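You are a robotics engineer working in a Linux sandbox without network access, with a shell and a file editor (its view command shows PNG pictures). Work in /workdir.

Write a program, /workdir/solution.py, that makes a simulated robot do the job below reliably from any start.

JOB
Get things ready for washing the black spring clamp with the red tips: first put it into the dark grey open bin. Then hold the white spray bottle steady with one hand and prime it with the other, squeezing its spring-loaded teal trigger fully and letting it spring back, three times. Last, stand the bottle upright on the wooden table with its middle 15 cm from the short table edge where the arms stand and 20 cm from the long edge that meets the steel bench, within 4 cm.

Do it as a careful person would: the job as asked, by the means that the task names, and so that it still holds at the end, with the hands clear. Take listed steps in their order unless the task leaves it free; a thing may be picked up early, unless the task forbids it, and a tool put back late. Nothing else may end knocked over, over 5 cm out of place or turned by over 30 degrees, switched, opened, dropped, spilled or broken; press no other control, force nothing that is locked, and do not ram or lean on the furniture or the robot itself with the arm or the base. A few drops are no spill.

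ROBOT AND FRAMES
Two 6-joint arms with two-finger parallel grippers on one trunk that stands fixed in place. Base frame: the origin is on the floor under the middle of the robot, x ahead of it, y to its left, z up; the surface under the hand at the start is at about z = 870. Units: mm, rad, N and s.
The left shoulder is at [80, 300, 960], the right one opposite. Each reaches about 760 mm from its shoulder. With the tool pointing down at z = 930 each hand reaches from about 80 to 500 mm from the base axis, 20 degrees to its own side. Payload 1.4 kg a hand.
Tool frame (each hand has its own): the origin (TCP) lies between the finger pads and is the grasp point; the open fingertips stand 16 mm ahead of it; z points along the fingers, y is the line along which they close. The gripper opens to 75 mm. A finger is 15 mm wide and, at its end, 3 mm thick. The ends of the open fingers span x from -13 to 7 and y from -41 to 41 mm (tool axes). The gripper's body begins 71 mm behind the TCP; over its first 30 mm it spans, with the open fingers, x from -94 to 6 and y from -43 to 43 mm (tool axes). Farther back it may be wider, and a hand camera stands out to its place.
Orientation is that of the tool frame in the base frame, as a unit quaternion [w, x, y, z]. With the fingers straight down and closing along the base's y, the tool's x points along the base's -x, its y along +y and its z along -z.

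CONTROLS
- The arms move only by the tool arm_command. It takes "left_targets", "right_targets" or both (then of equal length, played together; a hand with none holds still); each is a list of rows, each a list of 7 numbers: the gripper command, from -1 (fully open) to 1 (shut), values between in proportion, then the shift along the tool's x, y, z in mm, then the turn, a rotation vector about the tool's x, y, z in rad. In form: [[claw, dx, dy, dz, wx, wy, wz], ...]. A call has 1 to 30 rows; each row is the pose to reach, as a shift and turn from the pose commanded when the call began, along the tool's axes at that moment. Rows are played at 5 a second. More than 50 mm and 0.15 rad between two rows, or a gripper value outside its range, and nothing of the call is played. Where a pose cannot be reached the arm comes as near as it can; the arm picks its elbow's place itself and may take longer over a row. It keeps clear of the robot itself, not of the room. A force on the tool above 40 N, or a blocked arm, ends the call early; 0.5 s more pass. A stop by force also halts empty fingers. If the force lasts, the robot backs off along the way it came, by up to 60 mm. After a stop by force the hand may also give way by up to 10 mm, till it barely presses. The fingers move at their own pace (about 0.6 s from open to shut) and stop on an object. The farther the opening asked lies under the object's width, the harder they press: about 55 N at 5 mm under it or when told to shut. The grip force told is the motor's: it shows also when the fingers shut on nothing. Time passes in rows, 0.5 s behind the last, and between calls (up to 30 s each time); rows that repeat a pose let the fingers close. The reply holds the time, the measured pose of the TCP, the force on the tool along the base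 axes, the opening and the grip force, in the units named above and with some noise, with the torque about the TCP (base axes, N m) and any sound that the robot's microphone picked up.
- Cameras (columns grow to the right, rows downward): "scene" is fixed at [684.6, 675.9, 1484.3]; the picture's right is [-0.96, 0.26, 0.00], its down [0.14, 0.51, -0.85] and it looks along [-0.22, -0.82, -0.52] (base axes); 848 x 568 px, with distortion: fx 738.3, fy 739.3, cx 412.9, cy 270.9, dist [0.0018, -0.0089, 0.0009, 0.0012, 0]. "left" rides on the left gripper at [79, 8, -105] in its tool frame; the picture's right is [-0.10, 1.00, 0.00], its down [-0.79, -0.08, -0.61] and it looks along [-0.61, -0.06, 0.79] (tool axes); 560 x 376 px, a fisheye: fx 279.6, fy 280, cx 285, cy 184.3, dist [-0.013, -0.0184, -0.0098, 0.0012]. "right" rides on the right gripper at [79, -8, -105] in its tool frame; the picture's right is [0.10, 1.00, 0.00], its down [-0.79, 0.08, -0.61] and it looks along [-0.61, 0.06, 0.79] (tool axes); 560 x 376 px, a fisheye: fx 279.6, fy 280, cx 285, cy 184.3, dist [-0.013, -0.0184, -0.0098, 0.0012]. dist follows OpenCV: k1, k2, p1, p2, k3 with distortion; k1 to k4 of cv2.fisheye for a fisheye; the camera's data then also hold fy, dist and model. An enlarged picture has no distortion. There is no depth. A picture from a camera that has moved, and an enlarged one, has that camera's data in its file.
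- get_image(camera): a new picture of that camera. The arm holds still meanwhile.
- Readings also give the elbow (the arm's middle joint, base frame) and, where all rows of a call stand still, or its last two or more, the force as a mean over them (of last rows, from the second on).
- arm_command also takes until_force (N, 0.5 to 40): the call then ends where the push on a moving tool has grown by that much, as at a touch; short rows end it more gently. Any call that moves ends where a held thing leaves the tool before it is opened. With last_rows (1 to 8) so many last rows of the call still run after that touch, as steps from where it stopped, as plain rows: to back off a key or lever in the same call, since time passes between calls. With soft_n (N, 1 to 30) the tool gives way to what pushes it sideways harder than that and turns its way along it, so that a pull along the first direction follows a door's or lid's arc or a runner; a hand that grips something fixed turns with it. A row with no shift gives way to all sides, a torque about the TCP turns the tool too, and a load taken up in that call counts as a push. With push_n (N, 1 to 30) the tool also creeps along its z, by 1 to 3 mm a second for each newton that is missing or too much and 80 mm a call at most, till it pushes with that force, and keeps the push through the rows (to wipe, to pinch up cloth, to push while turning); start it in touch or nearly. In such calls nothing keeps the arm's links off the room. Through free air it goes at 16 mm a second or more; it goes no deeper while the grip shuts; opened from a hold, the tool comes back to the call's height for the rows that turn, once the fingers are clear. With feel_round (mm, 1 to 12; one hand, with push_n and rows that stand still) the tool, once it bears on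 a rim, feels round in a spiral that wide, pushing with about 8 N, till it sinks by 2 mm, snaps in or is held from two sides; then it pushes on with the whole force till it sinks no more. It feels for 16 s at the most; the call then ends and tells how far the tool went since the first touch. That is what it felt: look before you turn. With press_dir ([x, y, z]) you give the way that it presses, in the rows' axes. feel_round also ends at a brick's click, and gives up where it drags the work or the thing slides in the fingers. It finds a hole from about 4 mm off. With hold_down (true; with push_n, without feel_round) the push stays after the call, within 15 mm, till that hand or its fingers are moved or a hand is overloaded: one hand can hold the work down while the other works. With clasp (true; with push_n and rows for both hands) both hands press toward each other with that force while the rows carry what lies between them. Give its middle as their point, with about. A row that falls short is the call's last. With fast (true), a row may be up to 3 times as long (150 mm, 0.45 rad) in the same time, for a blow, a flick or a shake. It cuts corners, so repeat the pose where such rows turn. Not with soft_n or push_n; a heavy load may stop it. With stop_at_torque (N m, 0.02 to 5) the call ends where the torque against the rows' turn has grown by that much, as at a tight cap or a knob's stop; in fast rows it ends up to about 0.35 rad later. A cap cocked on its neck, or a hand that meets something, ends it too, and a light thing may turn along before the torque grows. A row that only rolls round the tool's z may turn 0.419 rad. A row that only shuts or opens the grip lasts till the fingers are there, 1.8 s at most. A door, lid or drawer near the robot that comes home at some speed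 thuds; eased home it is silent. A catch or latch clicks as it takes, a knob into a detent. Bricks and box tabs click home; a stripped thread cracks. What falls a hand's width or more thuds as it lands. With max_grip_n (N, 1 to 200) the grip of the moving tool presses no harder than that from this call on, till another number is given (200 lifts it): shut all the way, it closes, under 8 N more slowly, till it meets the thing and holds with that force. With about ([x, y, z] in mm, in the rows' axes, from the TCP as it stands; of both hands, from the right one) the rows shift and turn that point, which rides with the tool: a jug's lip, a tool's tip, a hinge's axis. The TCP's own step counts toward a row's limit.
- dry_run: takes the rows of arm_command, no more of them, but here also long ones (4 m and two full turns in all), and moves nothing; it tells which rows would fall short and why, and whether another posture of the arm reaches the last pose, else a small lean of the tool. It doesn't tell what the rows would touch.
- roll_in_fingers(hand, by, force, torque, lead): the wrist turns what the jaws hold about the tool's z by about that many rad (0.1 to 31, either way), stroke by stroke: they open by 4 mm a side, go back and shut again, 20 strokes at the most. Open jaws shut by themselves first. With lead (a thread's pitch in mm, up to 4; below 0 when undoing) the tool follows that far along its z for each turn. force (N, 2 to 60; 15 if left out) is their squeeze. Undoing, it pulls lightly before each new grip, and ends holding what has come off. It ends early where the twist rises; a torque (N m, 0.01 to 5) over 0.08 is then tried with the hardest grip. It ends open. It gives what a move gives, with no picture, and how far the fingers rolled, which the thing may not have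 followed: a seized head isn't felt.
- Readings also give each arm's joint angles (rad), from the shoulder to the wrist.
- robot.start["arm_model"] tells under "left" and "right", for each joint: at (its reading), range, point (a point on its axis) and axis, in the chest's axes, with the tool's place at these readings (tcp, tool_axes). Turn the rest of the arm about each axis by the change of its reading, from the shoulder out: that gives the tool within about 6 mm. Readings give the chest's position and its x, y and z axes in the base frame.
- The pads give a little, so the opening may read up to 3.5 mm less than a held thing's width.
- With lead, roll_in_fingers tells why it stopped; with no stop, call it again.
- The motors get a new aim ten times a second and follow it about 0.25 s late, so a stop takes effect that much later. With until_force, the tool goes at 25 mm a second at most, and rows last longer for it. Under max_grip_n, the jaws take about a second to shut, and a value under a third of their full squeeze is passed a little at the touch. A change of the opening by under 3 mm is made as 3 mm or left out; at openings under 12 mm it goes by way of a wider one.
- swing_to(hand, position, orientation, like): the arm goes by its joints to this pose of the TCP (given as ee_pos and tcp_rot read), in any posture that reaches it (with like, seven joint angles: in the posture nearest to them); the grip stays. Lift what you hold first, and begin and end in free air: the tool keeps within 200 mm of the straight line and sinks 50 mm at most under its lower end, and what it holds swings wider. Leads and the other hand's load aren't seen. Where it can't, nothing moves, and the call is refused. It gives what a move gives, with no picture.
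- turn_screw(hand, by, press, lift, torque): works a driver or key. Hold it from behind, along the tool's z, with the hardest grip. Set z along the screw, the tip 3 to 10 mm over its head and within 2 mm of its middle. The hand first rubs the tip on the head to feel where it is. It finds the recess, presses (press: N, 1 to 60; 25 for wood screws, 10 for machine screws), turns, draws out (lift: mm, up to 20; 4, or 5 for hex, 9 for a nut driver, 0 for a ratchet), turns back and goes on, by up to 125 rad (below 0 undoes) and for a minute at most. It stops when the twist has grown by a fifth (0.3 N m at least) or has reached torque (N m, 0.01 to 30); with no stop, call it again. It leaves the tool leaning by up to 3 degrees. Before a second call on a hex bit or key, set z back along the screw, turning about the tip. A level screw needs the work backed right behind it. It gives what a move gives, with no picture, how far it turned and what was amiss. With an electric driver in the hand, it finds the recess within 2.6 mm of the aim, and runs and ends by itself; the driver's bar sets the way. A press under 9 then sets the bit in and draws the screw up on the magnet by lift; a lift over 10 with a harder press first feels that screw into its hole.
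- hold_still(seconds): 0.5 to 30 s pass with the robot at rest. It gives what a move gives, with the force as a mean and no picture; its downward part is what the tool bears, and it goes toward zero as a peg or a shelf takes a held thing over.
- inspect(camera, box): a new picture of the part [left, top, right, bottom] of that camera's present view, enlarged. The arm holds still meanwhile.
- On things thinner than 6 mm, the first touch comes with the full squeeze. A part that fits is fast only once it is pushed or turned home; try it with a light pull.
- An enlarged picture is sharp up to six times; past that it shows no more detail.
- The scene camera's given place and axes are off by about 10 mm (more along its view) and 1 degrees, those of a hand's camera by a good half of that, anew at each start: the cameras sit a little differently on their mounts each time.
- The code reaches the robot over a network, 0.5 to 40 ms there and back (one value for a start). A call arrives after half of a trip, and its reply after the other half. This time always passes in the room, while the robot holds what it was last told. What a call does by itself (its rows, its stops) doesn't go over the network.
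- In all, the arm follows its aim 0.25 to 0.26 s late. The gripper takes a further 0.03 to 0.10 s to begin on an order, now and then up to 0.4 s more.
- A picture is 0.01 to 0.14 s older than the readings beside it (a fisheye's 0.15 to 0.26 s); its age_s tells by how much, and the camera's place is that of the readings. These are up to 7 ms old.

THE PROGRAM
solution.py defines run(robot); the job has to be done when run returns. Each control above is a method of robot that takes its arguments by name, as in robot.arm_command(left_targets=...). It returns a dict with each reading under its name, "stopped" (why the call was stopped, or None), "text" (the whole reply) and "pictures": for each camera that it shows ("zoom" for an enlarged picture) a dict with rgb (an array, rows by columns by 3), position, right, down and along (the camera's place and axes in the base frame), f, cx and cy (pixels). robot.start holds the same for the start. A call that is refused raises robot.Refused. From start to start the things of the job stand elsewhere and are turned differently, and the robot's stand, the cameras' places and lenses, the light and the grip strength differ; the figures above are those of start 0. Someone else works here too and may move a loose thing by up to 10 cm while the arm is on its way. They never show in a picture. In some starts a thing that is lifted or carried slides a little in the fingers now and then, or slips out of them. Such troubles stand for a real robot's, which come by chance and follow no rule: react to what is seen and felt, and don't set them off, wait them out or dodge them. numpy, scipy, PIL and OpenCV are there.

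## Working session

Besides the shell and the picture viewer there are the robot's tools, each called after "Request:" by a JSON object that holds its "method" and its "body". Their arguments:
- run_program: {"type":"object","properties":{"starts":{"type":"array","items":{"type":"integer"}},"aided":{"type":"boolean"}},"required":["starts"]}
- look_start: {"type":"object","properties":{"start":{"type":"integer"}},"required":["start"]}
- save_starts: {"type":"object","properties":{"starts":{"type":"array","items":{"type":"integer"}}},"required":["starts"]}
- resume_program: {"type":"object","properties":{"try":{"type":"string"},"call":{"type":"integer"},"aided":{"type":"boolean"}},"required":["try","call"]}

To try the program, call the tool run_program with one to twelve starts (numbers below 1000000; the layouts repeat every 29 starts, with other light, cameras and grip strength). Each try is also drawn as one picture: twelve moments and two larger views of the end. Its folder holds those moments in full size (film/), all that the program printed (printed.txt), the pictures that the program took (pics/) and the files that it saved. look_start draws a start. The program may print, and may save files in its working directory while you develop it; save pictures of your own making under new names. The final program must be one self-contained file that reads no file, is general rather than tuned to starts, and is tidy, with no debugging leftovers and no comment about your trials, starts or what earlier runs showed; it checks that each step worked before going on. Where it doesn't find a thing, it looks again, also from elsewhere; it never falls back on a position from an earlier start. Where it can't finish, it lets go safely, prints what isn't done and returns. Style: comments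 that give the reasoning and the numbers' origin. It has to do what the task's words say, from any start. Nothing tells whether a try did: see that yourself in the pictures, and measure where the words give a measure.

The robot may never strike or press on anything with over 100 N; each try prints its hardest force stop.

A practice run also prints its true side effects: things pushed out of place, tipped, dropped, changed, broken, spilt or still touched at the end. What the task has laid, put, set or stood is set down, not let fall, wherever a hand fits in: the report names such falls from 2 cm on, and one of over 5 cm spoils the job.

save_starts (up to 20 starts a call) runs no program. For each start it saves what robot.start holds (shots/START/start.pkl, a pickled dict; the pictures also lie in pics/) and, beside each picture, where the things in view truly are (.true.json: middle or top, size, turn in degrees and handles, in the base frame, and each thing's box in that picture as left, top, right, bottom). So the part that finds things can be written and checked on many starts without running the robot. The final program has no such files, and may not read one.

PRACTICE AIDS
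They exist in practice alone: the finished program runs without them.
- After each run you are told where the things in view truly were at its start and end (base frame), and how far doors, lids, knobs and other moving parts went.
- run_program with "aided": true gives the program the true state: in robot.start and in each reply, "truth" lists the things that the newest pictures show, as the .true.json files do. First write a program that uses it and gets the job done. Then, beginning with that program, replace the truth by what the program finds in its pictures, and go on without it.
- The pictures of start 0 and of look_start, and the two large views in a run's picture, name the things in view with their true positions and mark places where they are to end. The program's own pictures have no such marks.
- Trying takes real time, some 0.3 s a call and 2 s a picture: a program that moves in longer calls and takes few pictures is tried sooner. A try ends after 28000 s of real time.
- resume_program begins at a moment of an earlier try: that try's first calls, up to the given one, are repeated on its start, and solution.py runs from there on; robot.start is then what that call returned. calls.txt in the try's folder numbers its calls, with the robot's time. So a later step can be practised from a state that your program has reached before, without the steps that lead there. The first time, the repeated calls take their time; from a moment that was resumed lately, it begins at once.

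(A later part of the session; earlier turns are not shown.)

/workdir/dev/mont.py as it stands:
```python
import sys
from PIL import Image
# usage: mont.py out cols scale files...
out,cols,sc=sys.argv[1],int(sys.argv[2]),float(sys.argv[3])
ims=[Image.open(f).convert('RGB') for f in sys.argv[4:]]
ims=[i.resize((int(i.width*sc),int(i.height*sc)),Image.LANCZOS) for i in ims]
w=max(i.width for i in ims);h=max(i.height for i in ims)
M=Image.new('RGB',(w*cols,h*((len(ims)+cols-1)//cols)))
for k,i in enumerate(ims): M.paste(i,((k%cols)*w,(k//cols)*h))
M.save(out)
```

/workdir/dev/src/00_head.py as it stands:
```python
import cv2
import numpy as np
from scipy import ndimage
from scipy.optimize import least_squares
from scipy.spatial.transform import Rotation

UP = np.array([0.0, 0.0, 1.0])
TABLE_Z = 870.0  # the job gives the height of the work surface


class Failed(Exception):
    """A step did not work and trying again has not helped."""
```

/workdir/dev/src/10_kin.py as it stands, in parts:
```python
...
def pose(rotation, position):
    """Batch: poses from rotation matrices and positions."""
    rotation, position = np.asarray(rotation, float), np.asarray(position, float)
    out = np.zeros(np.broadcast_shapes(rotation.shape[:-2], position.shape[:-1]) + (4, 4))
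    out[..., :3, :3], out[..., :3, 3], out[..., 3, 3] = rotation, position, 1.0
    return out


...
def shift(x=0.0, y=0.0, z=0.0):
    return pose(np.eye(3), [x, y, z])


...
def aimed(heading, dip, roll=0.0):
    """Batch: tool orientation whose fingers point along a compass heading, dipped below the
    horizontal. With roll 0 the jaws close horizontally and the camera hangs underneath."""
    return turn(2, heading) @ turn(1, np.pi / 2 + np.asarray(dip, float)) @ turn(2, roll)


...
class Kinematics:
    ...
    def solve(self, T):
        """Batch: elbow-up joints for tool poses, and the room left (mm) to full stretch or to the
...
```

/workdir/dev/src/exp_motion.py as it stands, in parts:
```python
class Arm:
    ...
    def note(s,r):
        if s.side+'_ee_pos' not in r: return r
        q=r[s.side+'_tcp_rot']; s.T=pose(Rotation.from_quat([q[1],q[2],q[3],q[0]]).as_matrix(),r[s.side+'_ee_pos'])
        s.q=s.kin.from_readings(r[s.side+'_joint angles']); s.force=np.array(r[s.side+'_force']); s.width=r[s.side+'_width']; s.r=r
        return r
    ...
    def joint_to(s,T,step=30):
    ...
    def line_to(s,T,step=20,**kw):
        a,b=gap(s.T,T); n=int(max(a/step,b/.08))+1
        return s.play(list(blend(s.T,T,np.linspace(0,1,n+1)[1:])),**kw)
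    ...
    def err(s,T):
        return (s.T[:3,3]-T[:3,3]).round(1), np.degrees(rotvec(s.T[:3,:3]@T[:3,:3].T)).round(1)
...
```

Request:
{"method": "run_program", "body": {"starts": [9,12,29,4], "aided": true}}

```text
start 9: the program ran to its end; ended at 33 s after 35 calls; force stops 0; side effects: none; picture: runs/005_start9/film.png
truly, at the start (base frame, mm): spring clamp middle [741.0, 264.0, 879.0], turned 80.0 degrees; parts bin middle [575.0, 37.0, 910.0], turned -129.0 degrees; spray bottle middle [718.0, -120.0, 1005.0], turned 0.0 degrees; spray bottle trigger middle [681.0, -120.0, 1095.0], turned to -0.0 degrees (shut 0.0, open 20.0); work table middle [2050.0, 140.0, 435.0], turned 0.0 degrees; hold-down block middle [610.0, 269.0, 900.0], turned 10.0 degrees; routing jig middle [620.0, 555.0, 895.0], turned -2.0 degrees; hold-down block middle [800.0, 354.0, 900.0], turned 170.0 degrees
truly, at the end (base frame, mm): spring clamp middle [741.0, 264.0, 879.0], turned 80.0 degrees; parts bin middle [575.0, 37.0, 910.0], turned -129.0 degrees; spray bottle middle [718.0, -120.0, 1005.0], turned 0.0 degrees; spray bottle trigger middle [681.0, -120.0, 1095.0], turned to -0.0 degrees (shut 0.0, open 20.0); work table middle [2050.0, 140.0, 435.0], turned 0.0 degrees; hold-down block middle [610.0, 269.0, 900.0], turned 10.0 degrees; hex nut middle [867.0, -200.0, 874.0], turned 0.0 degrees; wood screw middle [862.0, -235.0, 873.0], turned 30.0 degrees; hex nut middle [870.0, -270.0, 874.0], turned 20.0 degrees; hex key middle [869.0, -336.0, 872.0], turned 0.0 degrees; serving board middle [1010.0, -103.0, 984.0], turned -1.0 degrees; serving board middle [1008.0, -101.0, 966.0], turned -1.0 degrees; serving board middle [1008.0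, -102.0, 949.0], turned -1.0 degrees; serving board middle [1008.0, -102.0, 931.0], turned -1.0 degrees; wood screw middle [875.0, -360.0, 873.0], turned 4.0 degrees; serving board middle [1010.0, -101.0, 914.0], turned -1.0 degrees
truly, parts that move: spray bottle trigger turns from 0 (shut) to 20 (open) degrees: -0 at the start, -0 to -0 on the way, -0 at the end
0.2]), array([-0.3, -0.1, -0.5]))
(array([ 1.3, -0.7, -0.1]), array([-0.1,  0.6, -0. ]))
survey (array([-2.2, -0.5,  2.6]), array([0.1, 0.5, 0.3])) (array([ 2. , -0.4,  2.9]), array([-0. , -0.5,  0.1])) [-0.4  0.3  0.9] 22.822389190257184
POSE survey [[-0.8910103771055359, 0.14714439504236082, 0.4294753018485095, 502.0], [0.13292940126542258, 0.9891146444050473, -0.0631030466989759, 239.6], [-0.4340855701004895, 0.00086442529724624, -0.900871228644493, 1062.9], [0.0, 0.0, 0.0, 1.0]]
hover (array([ 0.1, -2. , -3.6]), array([ 0.2,  0.1, -0.1])) (array([ 0.6, -0.4, -0.3]), array([ 0.2, -0.2, -0. ])) [-8.7 -0.5 -2.4] 18.120419323097224
POSE hover [[-0.46805361368305043, 0.43532414435930206, 0.7690375179769056, 696.6], [0.2311465015291621, 0.9002594274993148, -0.36892310584922, 273.6], [-0.852934411047571, 0.00508453896112987, -0.5219933312931171, 1008.7], [0.0, 0.0, 0.0, 1.0]]
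hover (array([0.3, 0.7, 7.4]), array([-0.6, -0.7, -0.2])) (array([ 0.3,  1.9, -2.4]), array([-0.3,  0.3, -0.1])) [-14.4  -0.2  -2.8] 20.11890731941554
POSE hover [[-0.5491145830207216, 0.4359320636787971, 0.7130472709229905, 696.3], [0.2600210875493427, 0.899954183597728, -0.34995928542418187, 275.9], [-0.7942683480686086, -0.00676042023044246, -0.6075294955594104, 946.6], [0.0, 0.0, 0.0, 1.0]]
bin (array([-0.8, -0.5, -0.4]), array([ 1.4,  0. , -0.3])) (array([ 0.3, -0.6,  0.3]), array([ 0.2, -0.4,  0.2])) [ 3.7 -2.9  3.3] 96.29919785716692
POSE bin [[-0.45418061269640553, 0.47681288398401495, 0.7525752086785508, 535.3], [0.25240590862191753, 0.8789829211700982, -0.40457419787231286, 66.4], [-0.8544069453974857, 0.006204672282034918, -0.5195673909113337, 1060.3], [0.0, 0.0, 0.0, 1.0]]
pre (array([-1.3, -1.7,  5.9]), array([ 0.2, -0. ,  0.3])) (array([1. , 0.1, 2.4]), array([-0. , -0.4, -0.2])) [-1.5 -0.1 -0.6] 121.8922852384483
POSE pre [[-0.19139574724982544, 0.002814643341909199, 0.9815089127040764, 559.0], [0.00027186895916168387, 0.9999960019270709, -0.002814643341909199, -119.9], [-0.9815129107770053, -0.00027186895916168387, -0.19139574724982544, 1127.4], [0.0, 0.0, 0.0, 1.0]]
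pre2 (array([-2.1,  2.7, -3.4]), array([ 0.5, -0.3, -0.3])) (array([ 1.1, -0.3,  1.4]), array([-0.1,  0.3,  0.2])) [-5.4 -1.4 -2.9] 74.71114238152575
POSE pre2 [[-0.20394145596351648, -0.0031029418968131868, 0.9789781684445604, 629.1], [-0.0031029418968131868, 0.9999920027270701, 0.0025231396093931967, -120.3], [-0.9789781684445604, -0.0025231396093931967, -0.20394945323644637, 1126.4], [0.0, 0.0, 0.0, 1.0]]

start 12: the program ran to its end; ended at 31 s after 35 calls; force stops 0; side effects: none; picture: runs/005_start12/film.png
truly, at the start (base frame, mm): spring clamp middle [691.0, 178.0, 879.0], turned 80.0 degrees; parts bin middle [522.0, 24.0, 910.0], turned -101.0 degrees; spray bottle middle [668.0, -120.0, 1005.0], turned 0.0 degrees; spray bottle trigger middle [631.0, -120.0, 1095.0], turned to -0.0 degrees (shut 0.0, open 20.0); work table middle [2000.0, 140.0, 435.0], turned 0.0 degrees; hold-down block middle [560.0, 183.0, 900.0], turned 10.0 degrees; routing jig middle [570.0, 555.0, 895.0], turned -2.0 degrees; hold-down block middle [750.0, 268.0, 900.0], turned 170.0 degrees; hex key middle [819.0, -336.0, 872.0], turned 0.0 degrees; wood screw middle [812.0, -235.0, 873.0], turned 30.0 degrees; parts tub middle [795.0, 158.0, 895.0], turned 3.0 degrees; hex nut middle [820.0, -270.0, 874.0], turned 20.0 degrees; hex nut middle [817.0, -200.0, 874.0], turned 0.0 degrees; wood screw middle [825.0, -360.0, 873.0], turned 4.0 degrees
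truly, at the end (base frame, mm): spring clamp middle [691.0, 178.0, 879.0], turned 80.0 degrees; parts bin middle [522.0, 24.0, 910.0], turned -101.0 degrees; spray bottle middle [668.0, -120.0, 1005.0], turned 0.0 degrees; spray bottle trigger middle [631.0, -120.0, 1095.0], turned to -0.0 degrees (shut 0.0, open 20.0); work table middle [2000.0, 140.0, 435.0], turned 0.0 degrees; hold-down block middle [560.0, 183.0, 900.0], turned 10.0 degrees; hex nut middle [817.0, -200.0, 874.0], turned 0.0 degrees; routing jig middle [570.0, 555.0, 895.0], turned -2.0 degrees; wood screw middle [812.0, -235.0, 873.0], turned 30.0 degrees; hex nut middle [820.0, -270.0, 874.0], turned 20.0 degrees; hold-down block middle [750.0, 268.0, 900.0], turned 170.0 degrees; hex key middle [819.0, -336.0, 872.0], turned 0.0 degrees; serving board middle [960.0, -103.0, 984.0], turned -1.0 degrees; serving board middle [958.0, -101.0, 966.0], turned -1.0 degrees; serving board middle [958.0, -102.0, 949.0], turned -1.0 degrees; parts tub middle [795.0, 158.0, 895.0], turned 3.0 degrees
truly, parts that move: spray bottle trigger turns from 0 (shut) to 20 (open) degrees: -0 at the start, -0 to -0 on the way, -0 at the end
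 0. ]), array([-0.3,  0.5,  0.1]))
(array([ 0.8, -1.5,  0. ]), array([-0.1,  0.3,  0.1]))
survey (array([-0.5,  1.3,  1.6]), array([ 0.3, -0. ,  0.2])) (array([ 0.1, -0.2,  0.6]), array([ 0.2, -0. ,  0. ])) [-6.1  0.9 -3.7] 22.73486155263788
POSE survey [[-0.8942735948037972, 0.1486266849501954, 0.4221194690575281, 500.1], [0.1355441600228844, 0.9888898557421584, -0.06102977874729823, 239.8], [-0.4265003145607102, 0.00263850923228183, -0.9044835653281085, 1060.6], [0.0, 0.0, 0.0, 1.0]]
hover (array([ 0.3, -3.2,  4.2]), array([-0. , -0.2, -0. ])) (array([-0.4, -0.8, -1.9]), array([-0. , -0. , -0.2])) [ 0.5 -1.2  1.5] 62.141016038247585
POSE hover [[-0.4697996782687335, 0.4380987442876694, 0.7663926882167924, 645.6], [0.22857325788921878, 0.8989267621189445, -0.37374448775100244, 187.2], [-0.8526678884985073, -0.0004081665319450034, -0.522453160889643, 1007.1], [0.0, 0.0, 0.0, 1.0]]
hover (array([ 1.5, -0.9,  4.7]), array([-0.9, -0.5, -0.3])) (array([ 0.6,  1.1, -0.9]), array([ 0.3, -0. ,  0.4])) [-1.  -0.2  1.4] 65.201656302056
POSE hover [[-0.5464298505193109, 0.42854799048413666, 0.7195561397927559, 646.6], [0.26394116011100516, 0.9035028221457914, -0.33766509202736317, 189.1], [-0.7948266996400539, 0.005410196539795187, -0.6068123658205232, 948.1], [0.0, 0.0, 0.0, 1.0]]
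bin (array([-0.5, -0.9,  4.7]), array([ 0.4, -0.2, -0.1])) (array([0.2, 0.2, 0.5]), array([ 0.2, -0.4, -0. ])) [ 5.7 -3.5  4.3] 127.07310794876139
POSE bin [[-0.45275865309819807, 0.4795063199761639, 0.7517202213241455, 482.2], [0.2529670193428665, 0.8775198417856308, -0.4073900028195432, 54.2], [-0.8549954907305016, 0.005711074805881428, -0.518603986154243, 1060.5], [0.0, 0.0, 0.0, 1.0]]
pre (array([ 6.6, -0.5, -4.5]), array([-0.5,  1. , -0.1])) (array([0.1, 1.5, 1.9]), array([ 0.3, -0.3,  0.1])) [4.1 1.  2.5] 114.42654273644811
POSE pre [[-0.19416365896455107, -0.0022622716244788976, 0.9809665415622464, 508.1], [0.005351911139889124, 0.9999800152683349, 0.0033654288123873355, -118.5], [-0.9809545507232473, 0.0059034897338433425, -0.194147671179219, 1126.9], [0.0, 0.0, 0.0, 1.0]]
pre2 (array([-4. ,  0.7,  5.3]), array([ 0.9, -0.7, -0.3])) (array([-0.8,  0. , -1.5]), array([-0.2, -0. ,  0. ])) [-8.4 -4.5 -4.2] 110.4514636635962
POSE pre2 [[-0.19843323494374177, -0.00028206572131306566, 0.9801143666474289, 577.2], [-0.0028146558148048496, 0.9999959990677828, -0.00028206572131306566, -120.0], [-0.9801103657152116, -0.0028146558148048496, -0.19843323494374177, 1123.5], [0.0, 0.0, 0.0, 1.0]]

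start 29: the program ran to its end; ended at 32 s after 35 calls; force stops 0; side effects: none; picture: runs/005_start29/film.png
truly, at the start (base frame, mm): spring clamp middle [675.0, 61.0, 879.0], turned 20.0 degrees; parts bin middle [515.0, -19.0, 910.0], turned 97.0 degrees; spray bottle middle [668.0, -170.0, 1005.0], turned 0.0 degrees; spray bottle trigger middle [631.0, -170.0, 1095.0], turned to -0.0 degrees (shut 0.0, open 20.0); work table middle [2000.0, 90.0, 435.0], turned 0.0 degrees; hold-down block middle [560.0, 145.0, 900.0], turned 10.0 degrees; routing jig middle [570.0, 505.0, 895.0], turned -2.0 degrees; hold-down block middle [750.0, 230.0, 900.0], turned 170.0 degrees; parts tub middle [795.0, 120.0, 895.0], turned 3.0 degrees
truly, at the end (base frame, mm): spring clamp middle [675.0, 61.0, 879.0], turned 20.0 degrees; parts bin middle [515.0, -19.0, 910.0], turned 97.0 degrees; spray bottle middle [668.0, -170.0, 1005.0], turned 0.0 degrees; spray bottle trigger middle [631.0, -170.0, 1095.0], turned to -0.0 degrees (shut 0.0, open 20.0); work table middle [2000.0, 90.0, 435.0], turned 0.0 degrees; hold-down block middle [560.0, 145.0, 900.0], turned 10.0 degrees; routing jig middle [570.0, 505.0, 895.0], turned -2.0 degrees; hex nut middle [817.0, -250.0, 874.0], turned 0.0 degrees; wood screw middle [812.0, -285.0, 873.0], turned 30.0 degrees; hold-down block middle [750.0, 230.0, 900.0], turned 170.0 degrees; hex nut middle [820.0, -320.0, 874.0], turned 20.0 degrees; hex key middle [819.0, -386.0, 872.0], turned 0.0 degrees; serving board middle [960.0, -153.0, 984.0], turned -1.0 degrees; serving board middle [958.0, -151.0, 966.0], turned -1.0 degrees; serving board middle [958.0, -152.0, 949.0], turned -1.0 degrees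; parts tub middle [795.0, 120.0, 895.0], turned 3.0 degrees
truly, parts that move: spray bottle trigger turns from 0 (shut) to 20 (open) degrees: -0 at the start, -0 to -0 on the way, -0 at the end
.1,  0.2, -0.1]), array([0.1, 0.5, 0.1]))
(array([ 3.2,  1.5, -1.1]), array([ 0.3, -0.1,  0.3]))
survey (array([-1.5,  3.5,  0.9]), array([-0. ,  0. ,  0.4])) (array([ 0.7, -0.3,  0.8]), array([-0.1, -0.2,  0. ])) [-6.   0.6 -3.5] 22.885265205520795
POSE survey [[-0.8926222112082273, 0.149426378495264, 0.42532028574654723, 500.7], [0.13447754527368053, 0.9887723870268906, -0.06515333046214478, 239.7], [-0.43028058040643624, -0.000961281922403974, -0.9026946870687594, 1060.8], [0.0, 0.0, 0.0, 1.0]]
hover (array([ 0.4, -0.5,  6.2]), array([-0.1, -0.3,  0.3])) (array([-0.3, -1.3, -0.3]), array([-0.1,  0.2, -0.1])) [0.7 0.  2.6] 52.1990382223168
POSE hover [[-0.47279068000303937, 0.4372647904560415, 0.7650284151126003, 629.7], [0.2264010590178489, 0.8993253160456399, -0.37410765348360075, 69.7], [-0.8515935259135425, -0.0036713685246137773, -0.5241898393476322, 1008.7], [0.0, 0.0, 0.0, 1.0]]
hover (array([ 0.4, -0.8,  1.4]), array([-0.3, -0.6, -0.6])) (array([-1.1,  1.3, -6.2]), array([ 0.3,  0.9, -0.1])) [-8.1  3.3  0.2] 54.16425667257403
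POSE hover [[-0.5566038207166815, 0.4365497043885584, 0.7068355836839668, 628.9], [0.2679897322860451, 0.8996769606927209, -0.34461989174735985, 72.3], [-0.7863674015069837, -0.00239206959983293, -0.617754472140982, 942.8], [0.0, 0.0, 0.0, 1.0]]
bin (array([-0.5, -1. ,  4.3]), array([ 0.4, -0.2,  0.2])) (array([-0.1, -0.7, -0.9]), array([ 0.3, -0.2,  0. ])) [ 6.2 -4.5  3.7] 113.42530886389301
POSE bin [[-0.4563145059487014, 0.4787309170422741, 0.7500625178801137, 474.9], [0.2549389125289834, 0.8779390905799059, -0.4052519020439846, 10.3], [-0.852515819524384, 0.006297801171134931, -0.5226634817557824, 1059.1], [0.0, 0.0, 0.0, 1.0]]
pre (array([ 2.4, -1.2, -3.7]), array([-0.7,  0.7, -0.1])) (array([ 1.1, -0.3,  0.5]), array([-0.2, -0. ,  0.1])) [2.8 0.6 1.9] 129.2523026741605
POSE pre [[-0.19842963881692793, -0.0018304209968292705, 0.9801134260880003, 509.1], [-0.004363003490802884, 0.9999899976994708, 0.000984226372065575, -170.3], [-0.980105424247577, -0.004080938615881652, -0.19843564019724552, 1125.5], [0.0, 0.0, 0.0, 1.0]]
pre2 (array([-6.3, -0.8,  0.3]), array([ 0.4,  0.2, -0.3])) (array([0.7, 1.2, 0.2]), array([ 0.1, -0.3,  0.1])) [-7.5 -2.3 -3.9] 126.0986284325736
POSE pre2 [[-0.19415841040014786, -0.001269041873385594, 0.9809693681270641, 578.7], [0.001269041873385594, 0.9999980015088608, 0.0015448336505938017, -168.8], [-0.9809693681270641, 0.0015448336505938017, -0.19415641190900862, 1125.2], [0.0, 0.0, 0.0, 1.0]]

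start 4: the program ran to its end; ended at 30 s after 35 calls; force stops 0; side effects: none; picture: runs/005_start4/film.png
truly, at the start (base frame, mm): spring clamp middle [741.0, 270.0, 879.0], turned 80.0 degrees; parts bin middle [674.0, 130.0, 910.0], turned 3.0 degrees; spray bottle middle [668.0, -70.0, 1005.0], turned 0.0 degrees; spray bottle trigger middle [631.0, -70.0, 1095.0], turned to -0.0 degrees (shut 0.0, open 20.0); work table middle [2000.0, 190.0, 435.0], turned 0.0 degrees; hold-down block middle [610.0, 275.0, 900.0], turned 10.0 degrees; routing jig middle [570.0, 605.0, 895.0], turned -2.0 degrees; hold-down block middle [800.0, 360.0, 900.0], turned 170.0 degrees; hex key middle [819.0, -286.0, 872.0], turned 0.0 degrees; wood screw middle [825.0, -310.0, 873.0], turned 4.0 degrees; hex nut middle [820.0, -220.0, 874.0], turned 20.0 degrees; wood screw middle [812.0, -185.0, 873.0], turned 30.0 degrees; hex nut middle [817.0, -150.0, 874.0], turned 0.0 degrees; parts tub middle [845.0, 250.0, 895.0], turned 3.0 degrees
truly, at the end (base frame, mm): spring clamp middle [741.0, 270.0, 879.0], turned 80.0 degrees; parts bin middle [674.0, 130.0, 910.0], turned 3.0 degrees; spray bottle middle [668.0, -70.0, 1005.0], turned 0.0 degrees; spray bottle trigger middle [631.0, -70.0, 1095.0], turned to -0.0 degrees (shut 0.0, open 20.0); work table middle [2000.0, 190.0, 435.0], turned 0.0 degrees; hold-down block middle [610.0, 275.0, 900.0], turned 10.0 degrees; hex nut middle [817.0, -150.0, 874.0], turned 0.0 degrees; wood screw middle [812.0, -185.0, 873.0], turned 30.0 degrees; hex nut middle [820.0, -220.0, 874.0], turned 20.0 degrees; hex key middle [819.0, -286.0, 872.0], turned 0.0 degrees; serving board middle [960.0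, -53.0, 984.0], turned -1.0 degrees; serving board middle [958.0, -51.0, 966.0], turned -1.0 degrees; serving board middle [958.0, -52.0, 949.0], turned -1.0 degrees; hold-down block middle [800.0, 360.0, 900.0], turned 170.0 degrees; serving board middle [958.0, -52.0, 931.0], turned -1.0 degrees; wood screw middle [825.0, -310.0, 873.0], turned 4.0 degrees
truly, parts that move: spray bottle trigger turns from 0 (shut) to 20 (open) degrees: -0 at the start, -0 to -0 on the way, -0 at the end
(array([-0.2, -0.2, -0.9]), array([0. , 0.6, 0. ]))
(array([ 1.2, -0.4, -0.5]), array([0.2, 0.2, 0.2]))
survey (array([-0.7,  1.6,  1.5]), array([0.1, 0. , 0.5])) (array([ 1.6, -0.4, -0.3]), array([-0.3, -0.1,  0.1])) [2.4 0.  2.7] 22.81715365124427
POSE survey [[-0.8937349722815139, 0.14839912620534176, 0.4233385154488696, 501.6], [0.1317590366263928, 0.9889126055376988, -0.06849390393257584, 239.6], [-0.4288092298309898, -0.005436722370242994, -0.9033787060040891, 1059.7], [0.0, 0.0, 0.0, 1.0]]
hover (array([ 0.1, -3.6,  6.3]), array([ 0.4,  0.2, -0.2])) (array([  0.5,  -1. , -18.1]), array([-0.1,  1.6, -0.3])) [11.   1.1  2.2] 17.692711962616443
POSE hover [[-0.49287775523420685, 0.4400487261436581, 0.7506188360377277, 696.5], [0.2282641661653586, 0.8978612746270719, -0.37648453085071565, 279.0], [-0.8396231230975735, -0.01422146772994029, -0.5429832050952251, 990.9], [0.0, 0.0, 0.0, 1.0]]
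hover (array([-0.1,  1.6, 16.8]), array([-0.6, -2. ,  0.1])) (array([-0.1,  0.3, -0.8]), array([ 0.1,  0.1, -0.1])) [-9.7 -0.3 -4.4] 19.75454991231726
POSE hover [[-0.5462685194993117, 0.4365775225791495, 0.7148361849981314, 695.9], [0.2656255308773242, 0.8996664341632176, -0.34647277611117, 280.3], [-0.7943763478038418, 0.0006115706773844876, -0.6074255872377593, 948.2], [0.0, 0.0, 0.0, 1.0]]
bin (array([-2. ,  1. , -4.7]), array([ 0.6,  1. , -0.1])) (array([0.6, 0.7, 0.5]), array([ 0.1, -0.4, -0.1])) [3.9 0.1 0.2] 40.93763393322661
POSE bin [[-0.45288939135406714, 0.48034338230369633, 0.7511068061707257, 634.6], [0.25195496605861056, 0.8770712944109414, -0.4089799990203929, 160.7], [-0.8552250547530441, 0.004022387022803886, -0.518241185284701, 1060.5], [0.0, 0.0, 0.0, 1.0]]
pre (array([6.4, 0.2, 1.1]), array([-0.5,  0.4,  0. ])) (array([ 2.6,  1.4, -8. ]), array([-0.7,  0.6, -0. ])) [6.7 4.5 2.4] 101.64065865290839
POSE pre [[-0.20821964136876614, 7.404361168728349e-05, 0.9780820903512167, 510.6], [-0.012513370375150962, 0.9999179516735356, -0.0027396136324295012, -68.6], [-0.9780020432034467, -0.012809544821900097, -0.208201630760518, 1117.0], [0.0, 0.0, 0.0, 1.0]]
pre2 (array([-5.3, -0.7, 10.1]), array([ 1.3, -1.2, -0.5])) (array([-1.1,  0. ,  0.1]), array([ 0.3, -0.2, -0.2])) [-3.4 -1.2 -0.5] 90.50943013784729
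POSE pre2 [[-0.1956638102241633, 0.003371702709868484, 0.9806652359441518, 576.9], [0.005908984036938654, 0.9999799898948969, -0.0022591408661373994, -70.0], [-0.9806532298810898, 0.005352703115073113, -0.1956798183082456, 1125.1], [0.0, 0.0, 0.0, 1.0]]
```

```bash
cd /workdir
ls runs/005_start9/pics/*.png | xargs -n1 basename | tr '\n' ' '; python3 dev/mont.py /tmp/m.png 3 1 runs/005_start9/pics/*_left.png runs/005_start9/pics/*_right.png runs/005_start4/pics/0[01][1-9]_right.png
```

```text
000_left.png 000_right.png 000_scene.png 003_scene.png 004_zoom.png 005_zoom.png 006_zoom.png 007_zoom.png 012_left.png 013_zoom.png 016_left.png 017_zoom.png 021_left.png 022_zoom.png 027_left.png 028_zoom.png 035_right.png 036_zoom.png 039_right.png 040_zoom.png Traceback (most recent call last):
  File "/workdir/dev/mont.py", line 5, in <module>
    ims=[Image.open(f).convert('RGB') for f in sys.argv[4:]]
         ~~~~~~~~~~^^^
    fp = builtins.open(filename, "rb")
FileNotFoundError: [Errno 2] No such file or directory: 'runs/005_start4/pics/0[01][1-9]_right.png'
```

View /tmp/m.png

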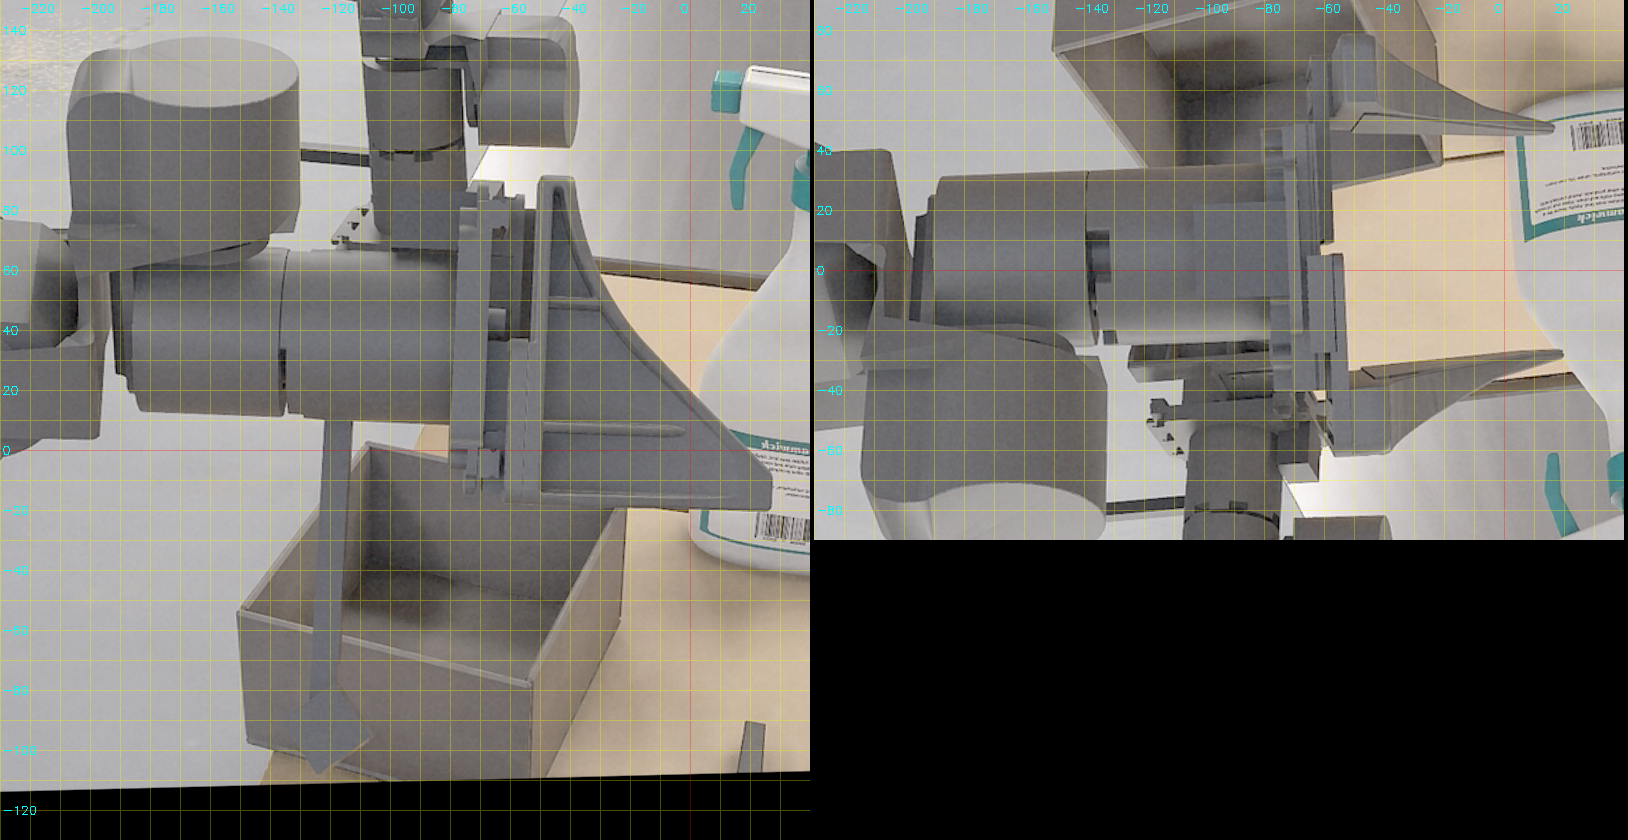

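```bash
cd /workdir; python3 dev/mont.py /tmp/m.png 3 1 runs/005_start9/pics/0[12]*_left.png runs/005_start9/pics/03*_right.png
```

```text
(no output)
```

View /tmp/m.png

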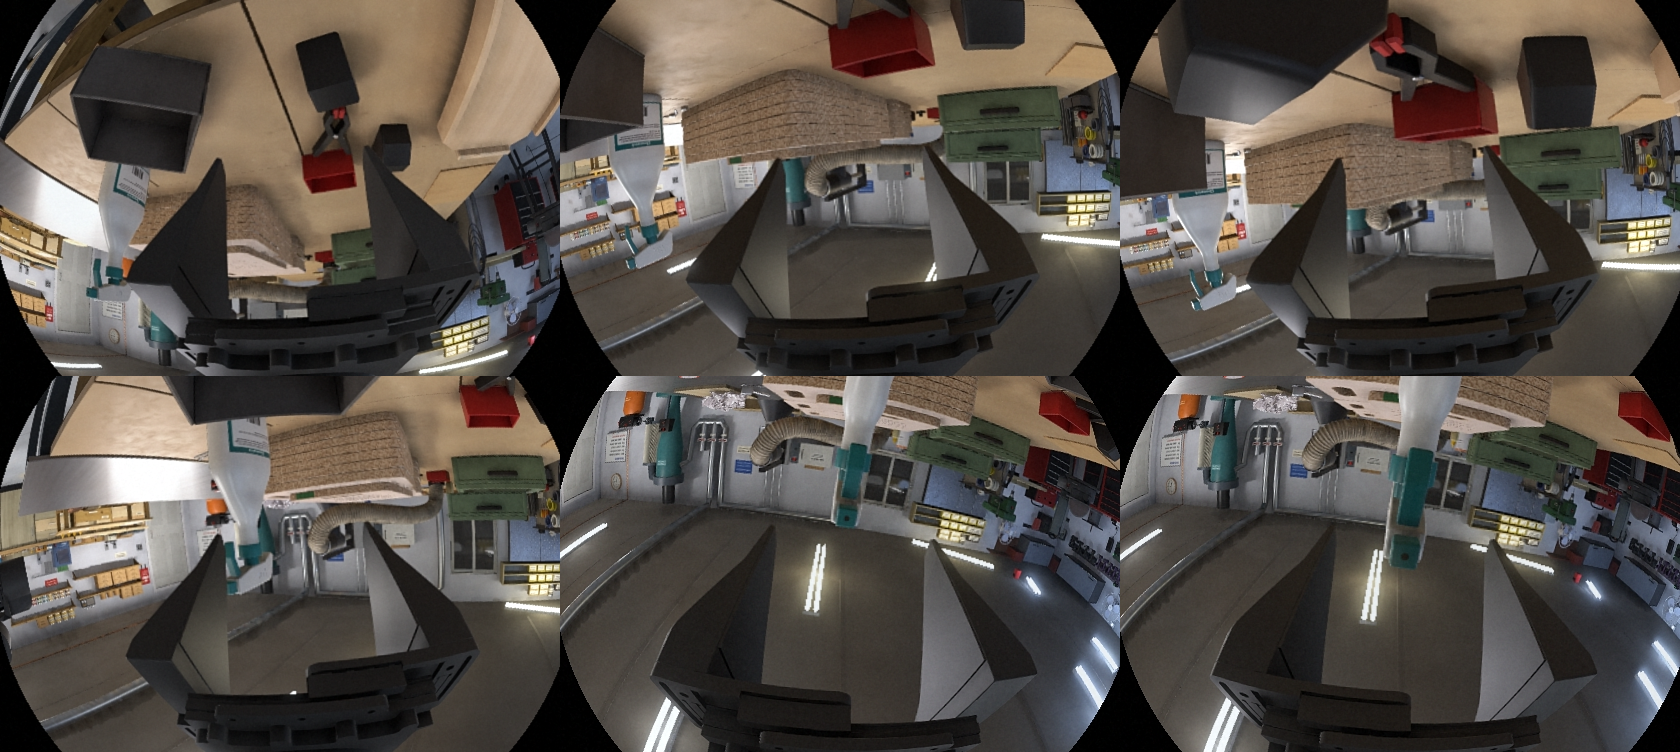

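```bash
cd /workdir; python3 dev/mont.py /tmp/m.png 3 0.7 runs/005_start9/pics/00[457]_zoom.png runs/005_start12/pics/00[456]_zoom.png runs/005_start29/pics/00[456]_zoom.png
```

```text
(no output)
```

View /tmp/m.png

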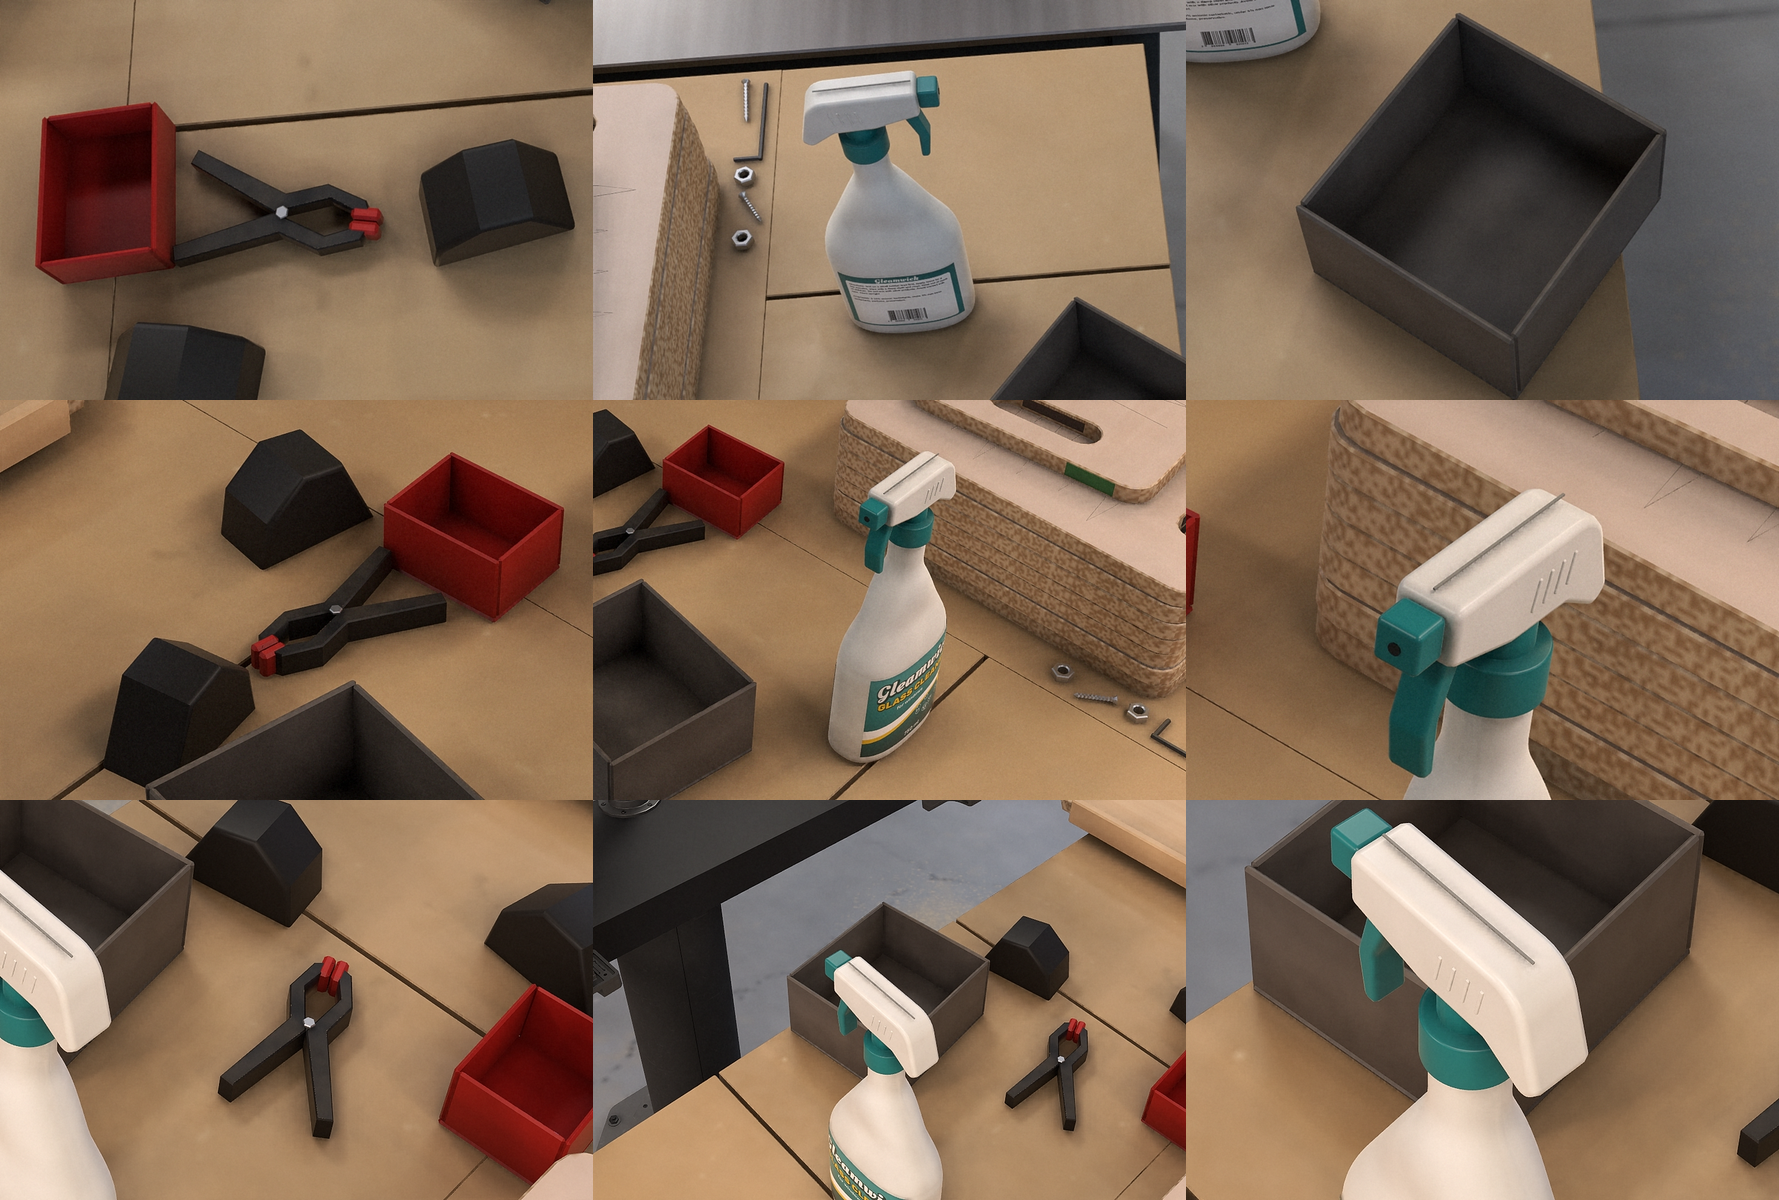

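```bash
cd /workdir
cat > /tmp/e.py <<'E'
def run(robot):
    np.set_printoptions(precision=1,suppress=True,linewidth=200)
    f=open('log.txt','w')
    L=Arm(robot,'left');cmd=[L.T.copy()]
    def go(P,name,hold=0,joint=False,step=20,**kw):
        keep=L.T;L.T=cmd[0]
        r=L.joint_to(P) if joint else L.line_to(P,step=step,**kw)
        cmd[0]=P
        print(name,r['time_s'],*L.err(P),L.force,r['stopped'],file=f)
        for i in range(hold):
            r=L.note(robot.hold_still(seconds=.5));print('   hold',*L.err(P),L.force,file=f)
    go(pose(L.T[:3,:3],[380,300,1000]),'up',1)
    P=pose(aimed(-.45,.55),[696,280,1009])
    go(P,'far',3,True)
    for d in([0,0,-6],[0,0,-3],[0,0,3],[0,0,-20],[0,3,0],[3,0,0],[0,0,20]):
        P=shift(*d)@P;go(P,str(d),2)
    for d in([0,0,-20],[0,0,20],[0,0,-5],[0,0,5],[0,0,-5]):
        P=shift(*d)@P;go(P,'slow'+str(d),1,step=2)
    for i in range(4):
        P=shift(5,0,0)@P;go(P,'reach %.0f'%L.kin.solve(P)[1],0,step=3)
    go(shift(-40,0,0)@P,'back');P=cmd[0]
    for u in(4,8):
        go(shift(0,0,-30)@P,'until%d'%u,0,step=5,until_force=u);go(P,'up')
    print(L.r['text'],file=f)
E
cat dev/src/00_head.py dev/src/10_kin.py dev/src/exp_motion.py /tmp/e.py > solution.py
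```

```text
(no output)
```

Request:
{"method": "run_program", "body": {"starts": [4]}}

```text
start 4: the program ran to its end; ended at 53 s after 46 calls; force stops 0; side effects: none; picture: runs/006_start4/film.png
truly, at the start (base frame, mm): spring clamp middle [741.0, 270.0, 879.0], turned 80.0 degrees; parts bin middle [674.0, 130.0, 910.0], turned 3.0 degrees; spray bottle middle [668.0, -70.0, 1005.0], turned 0.0 degrees; spray bottle trigger middle [631.0, -70.0, 1095.0], turned to -0.0 degrees (shut 0.0, open 20.0); work table middle [2000.0, 190.0, 435.0], turned 0.0 degrees; hold-down block middle [610.0, 275.0, 900.0], turned 10.0 degrees; routing jig middle [570.0, 605.0, 895.0], turned -2.0 degrees; hold-down block middle [800.0, 360.0, 900.0], turned 170.0 degrees; hex key middle [819.0, -286.0, 872.0], turned 0.0 degrees; wood screw middle [825.0, -310.0, 873.0], turned 4.0 degrees; hex nut middle [820.0, -220.0, 874.0], turned 20.0 degrees; wood screw middle [812.0, -185.0, 873.0], turned 30.0 degrees; hex nut middle [817.0, -150.0, 874.0], turned 0.0 degrees; parts tub middle [845.0, 250.0, 895.0], turned 3.0 degrees
truly, at the end (base frame, mm): spring clamp middle [741.0, 270.0, 879.0], turned 80.0 degrees; parts bin middle [674.0, 130.0, 910.0], turned 3.0 degrees; spray bottle middle [668.0, -70.0, 1005.0], turned 0.0 degrees; spray bottle trigger middle [631.0, -70.0, 1095.0], turned to -0.0 degrees (shut 0.0, open 20.0); work table middle [2000.0, 190.0, 435.0], turned 0.0 degrees; hold-down block middle [610.0, 275.0, 900.0], turned 10.0 degrees; hold-down block middle [800.0, 360.0, 900.0], turned 170.0 degrees; parts tub middle [845.0, 250.0, 895.0], turned 3.0 degrees; routing jig middle [570.0, 605.0, 895.0],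 turned -2.0 degrees; hex key middle [819.0, -286.0, 872.0], turned 0.0 degrees; wood screw middle [825.0, -310.0, 873.0], turned 4.0 degrees; hex nut middle [820.0, -220.0, 874.0], turned 20.0 degrees; wood screw middle [812.0, -185.0, 873.0], turned 30.0 degrees; serving board middle [958.0, -51.0, 966.0], turned -1.0 degrees; serving board middle [960.0, -53.0, 984.0], turned -1.0 degrees; serving board middle [958.0, -52.0, 949.0], turned -1.0 degrees
truly, parts that move: spray bottle trigger turns from 0 (shut) to 20 (open) degrees: -0 at the start, -0 to -0 on the way, -0 at the end
STOP stopped in row 7 (left hand): the force on the tool changed by as much as was asked; the commanded pose now lies on the row's line, as far along as the tool got
STOP stopped in row 5 (left hand): the force on the tool changed by as much as was asked; the commanded pose now lies on the row's line, as far along as the tool got
```

```bash
cd /workdir; head -60 $(ls -d runs/*_start4 | tail -1)/log.txt
```

```text
up 1.8 [-1.3 -0.5 -6.7] [ 0.   1.  -0.1] [-2.1  0.5 -3.3] None
   hold [-1.3 -0.3 -6.3] [ 0.   1.  -0.1] [ 0.6  0.9 -2.9]
far 6.5 [-3.3 -1.9  1.7] [-0.1  0.2  0.4] [-14.8  -2.1  -3.6] None
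   hold [-2.4 -1.8  3.8] [ 0.  -0.1  0.4] [-8.4 -1.5 -2.2]
   hold [-2.4 -1.7  3.8] [-0.1 -0.2  0.3] [-8.6 -1.4 -2.4]
   hold [-2.4 -1.7  3.8] [-0.1 -0.2  0.3] [-8.2 -1.5 -2.2]
[0, 0, -6] 10.2 [-0.6 -1.8  5.9] [ 0.  -0.3  0.3] [7.6 1.  3.2] None
   hold [-1.  -1.4  4.4] [ 0.  -0.2  0.4] [ 1.7 -1.   1.7]
   hold [-1.  -1.4  4.3] [ 0.  -0.2  0.4] [ 1.9 -0.5  1.8]
[0, 0, -3] 12.9 [-0.6 -1.6  6.8] [ 0.  -0.2  0.4] [ 1.5 -0.5  2.7] None
   hold [-0.6 -1.6  6.8] [ 0.  -0.2  0.4] [1.2 0.6 2.7]
   hold [-0.6 -1.5  6.7] [ 0.  -0.2  0.4] [1.7 0.2 1.4]
[0, 0, 3] 15.7 [-1.  -1.5  4.1] [ 0.  -0.2  0.4] [-9.4 -1.5 -2.1] None
   hold [-0.9 -1.4  4.2] [ 0.  -0.2  0.4] [-8.1 -0.6 -2.2]
   hold [-0.9 -1.4  4.2] [ 0.  -0.2  0.4] [-9.3 -1.  -2.7]
[0, 0, -20] 18.6 [-0.8 -1.1 -9.8] [-0.1  1.3  0.4] [9.6 0.8 1.9] None
   hold [-0.8 -1.1 -9.9] [-0.2  1.4  0.4] [6.5 0.4 1. ]
   hold [-0.9 -1.  -9.8] [-0.2  1.4  0.4] [ 7.4 -0.3  1.1]
[0, 3, 0] 21.3 [-1.  -1.9 -9.8] [-0.1  1.3  0.4] [ 3.2 -0.6  0.4] None
   hold [-1.  -1.8 -9.8] [-0.1  1.3  0.4] [2.6 0.  0.5]
   hold [-0.9 -1.8 -9.7] [-0.1  1.3  0.4] [ 2.8  0.1 -0.6]
[3, 0, 0] 24.0 [-0.2 -0.8  3. ] [ 0.  -0.2  0.4] [-7.7 -0.7 -1.3] None
   hold [-0.2 -0.8  3.1] [-0.  -0.3  0.4] [-5.4 -1.9 -1.2]
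   hold [-0.1 -0.7  3.2] [-0.  -0.3  0.4] [-4.9 -1.3 -1. ]
[0, 0, 20] 26.9 [-0.3 -0.4  8.1] [-0.  -0.7  0.4] [-8.5 -1.5 -4. ] None
   hold [-0.2 -0.3  8. ] [-0.  -0.7  0.4] [-8.1 -1.  -1.5]
   hold [-0.2 -0.3  8. ] [-0.  -0.7  0.4] [-9.  -1.6 -3.3]
slow[0, 0, -20] 31.6 [-0.1 -0.2 -9. ] [-0.1  1.2  0.4] [8.1 1.  1.2] None
   hold [-0.1 -0.2 -9. ] [-0.1  1.2  0.4] [ 7.3 -0.2  1.7]
slow[0, 0, 20] 35.4 [0.7 0.  6.9] [ 0.  -0.7  0.3] [-8.8 -0.9 -2.8] None
   hold [0.8 0.  7. ] [ 0.  -0.7  0.3] [-7.2 -0.6 -2.3]
slow[0, 0, -5] 37.5 [ 0.8 -0.4  6.3] [-0.  -0.3  0.4] [8.6 0.4 2.4] None
   hold [ 0.6 -0.1  5.4] [ 0.  -0.2  0.5] [ 1.3 -0.1  2.1]
slow[0, 0, 5] 39.6 [-0.1  0.   2.6] [ 0.  -0.2  0.4] [5.  1.1 1.5] None
   hold [-0.1 -0.2  2.2] [ 0.  -0.2  0.4] [-0.9  0.1  0.6]
slow[0, 0, -5] 41.7 [-0.9 -0.2 -3.3] [-0.1  0.6  0.4] [5.8 0.3 1.8] None
   hold [-0.9 -0.1 -3.4] [-0.1  0.6  0.4] [ 4.5 -0.4  1.1]
reach 15 43.6 [0.2 0.5 9. ] [-0.  -1.   0.3] [-10.8  -1.2  -1.6] None
reach 10 44.5 [0.3 0.2 5.3] [-0.  -0.6  0.3] [-10.3  -1.   -3.2] None
reach 6 45.4 [-0.5  0.5  1.7] [ 0.  -0.1  0.4] [-12.8  -1.4  -3.3] None
reach 1 46.4 [ 0.7  0.9 12.1] [ 0.  -1.4  0.3] [-10.1  -0.3  -1.2] None
back 47.6 [ -1.6  -2.4 -11.9] [-0.1  2.   0.3] [13.7  1.5  1.2] None
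until4 49.9 [ 0.2 -0.4  2.1] [-0.1  0.2  0.4] [ 0.4  0.  -1.2] stopped in row 7 (left hand): the force on the tool changed by as much as was asked; the commanded pose now lies on the row's line, as far along as the tool got
up 50.8 [-0.6  0.2  7.8] [ 0.  -0.2  0.1] [-11.2  -2.   -4.4] None
until8 52.3 [-0.5 -0.8 24.8] [-0.   0.1  0.1] [-3.5 -0.5 -1.6] stopped in row 5 (left hand): the force on the tool changed by as much as was asked; the commanded pose now lies on the row's line, as far along as the tool got
up 53.2 [-0.7  0.4 35.4] [ 0.  -0.9  0.1] [-11.7  -2.3  -3.4] None
time_s: 53.2
left_ee_pos: [678.3, 283.4, 1033.4]
left_tcp_rot: [0.483, 0.195, 0.847, -0.107]
left_force: [-11.7, -2.3, -3.4]
left_wrist_torque: [-0.02, -0.07, 0.05]
left_width: 75.0
left_grip_force: 0.0
left_joint angles: [-0.068, 0.757, 0.0, 0.871, 0.541, 1.136, -0.288]
left_elbow: [261.1, 314.1, 1152.0]
right_ee_pos: [396.9, -298.6, 884.2]
right_tcp_rot: [-0.001, -0.003, 1.0, 0.004]
right_force: [0.1, 0.2, -1.2]
right_wrist_torque: [-0.05, -0.01, 0.01]
right_width: 75.0
```

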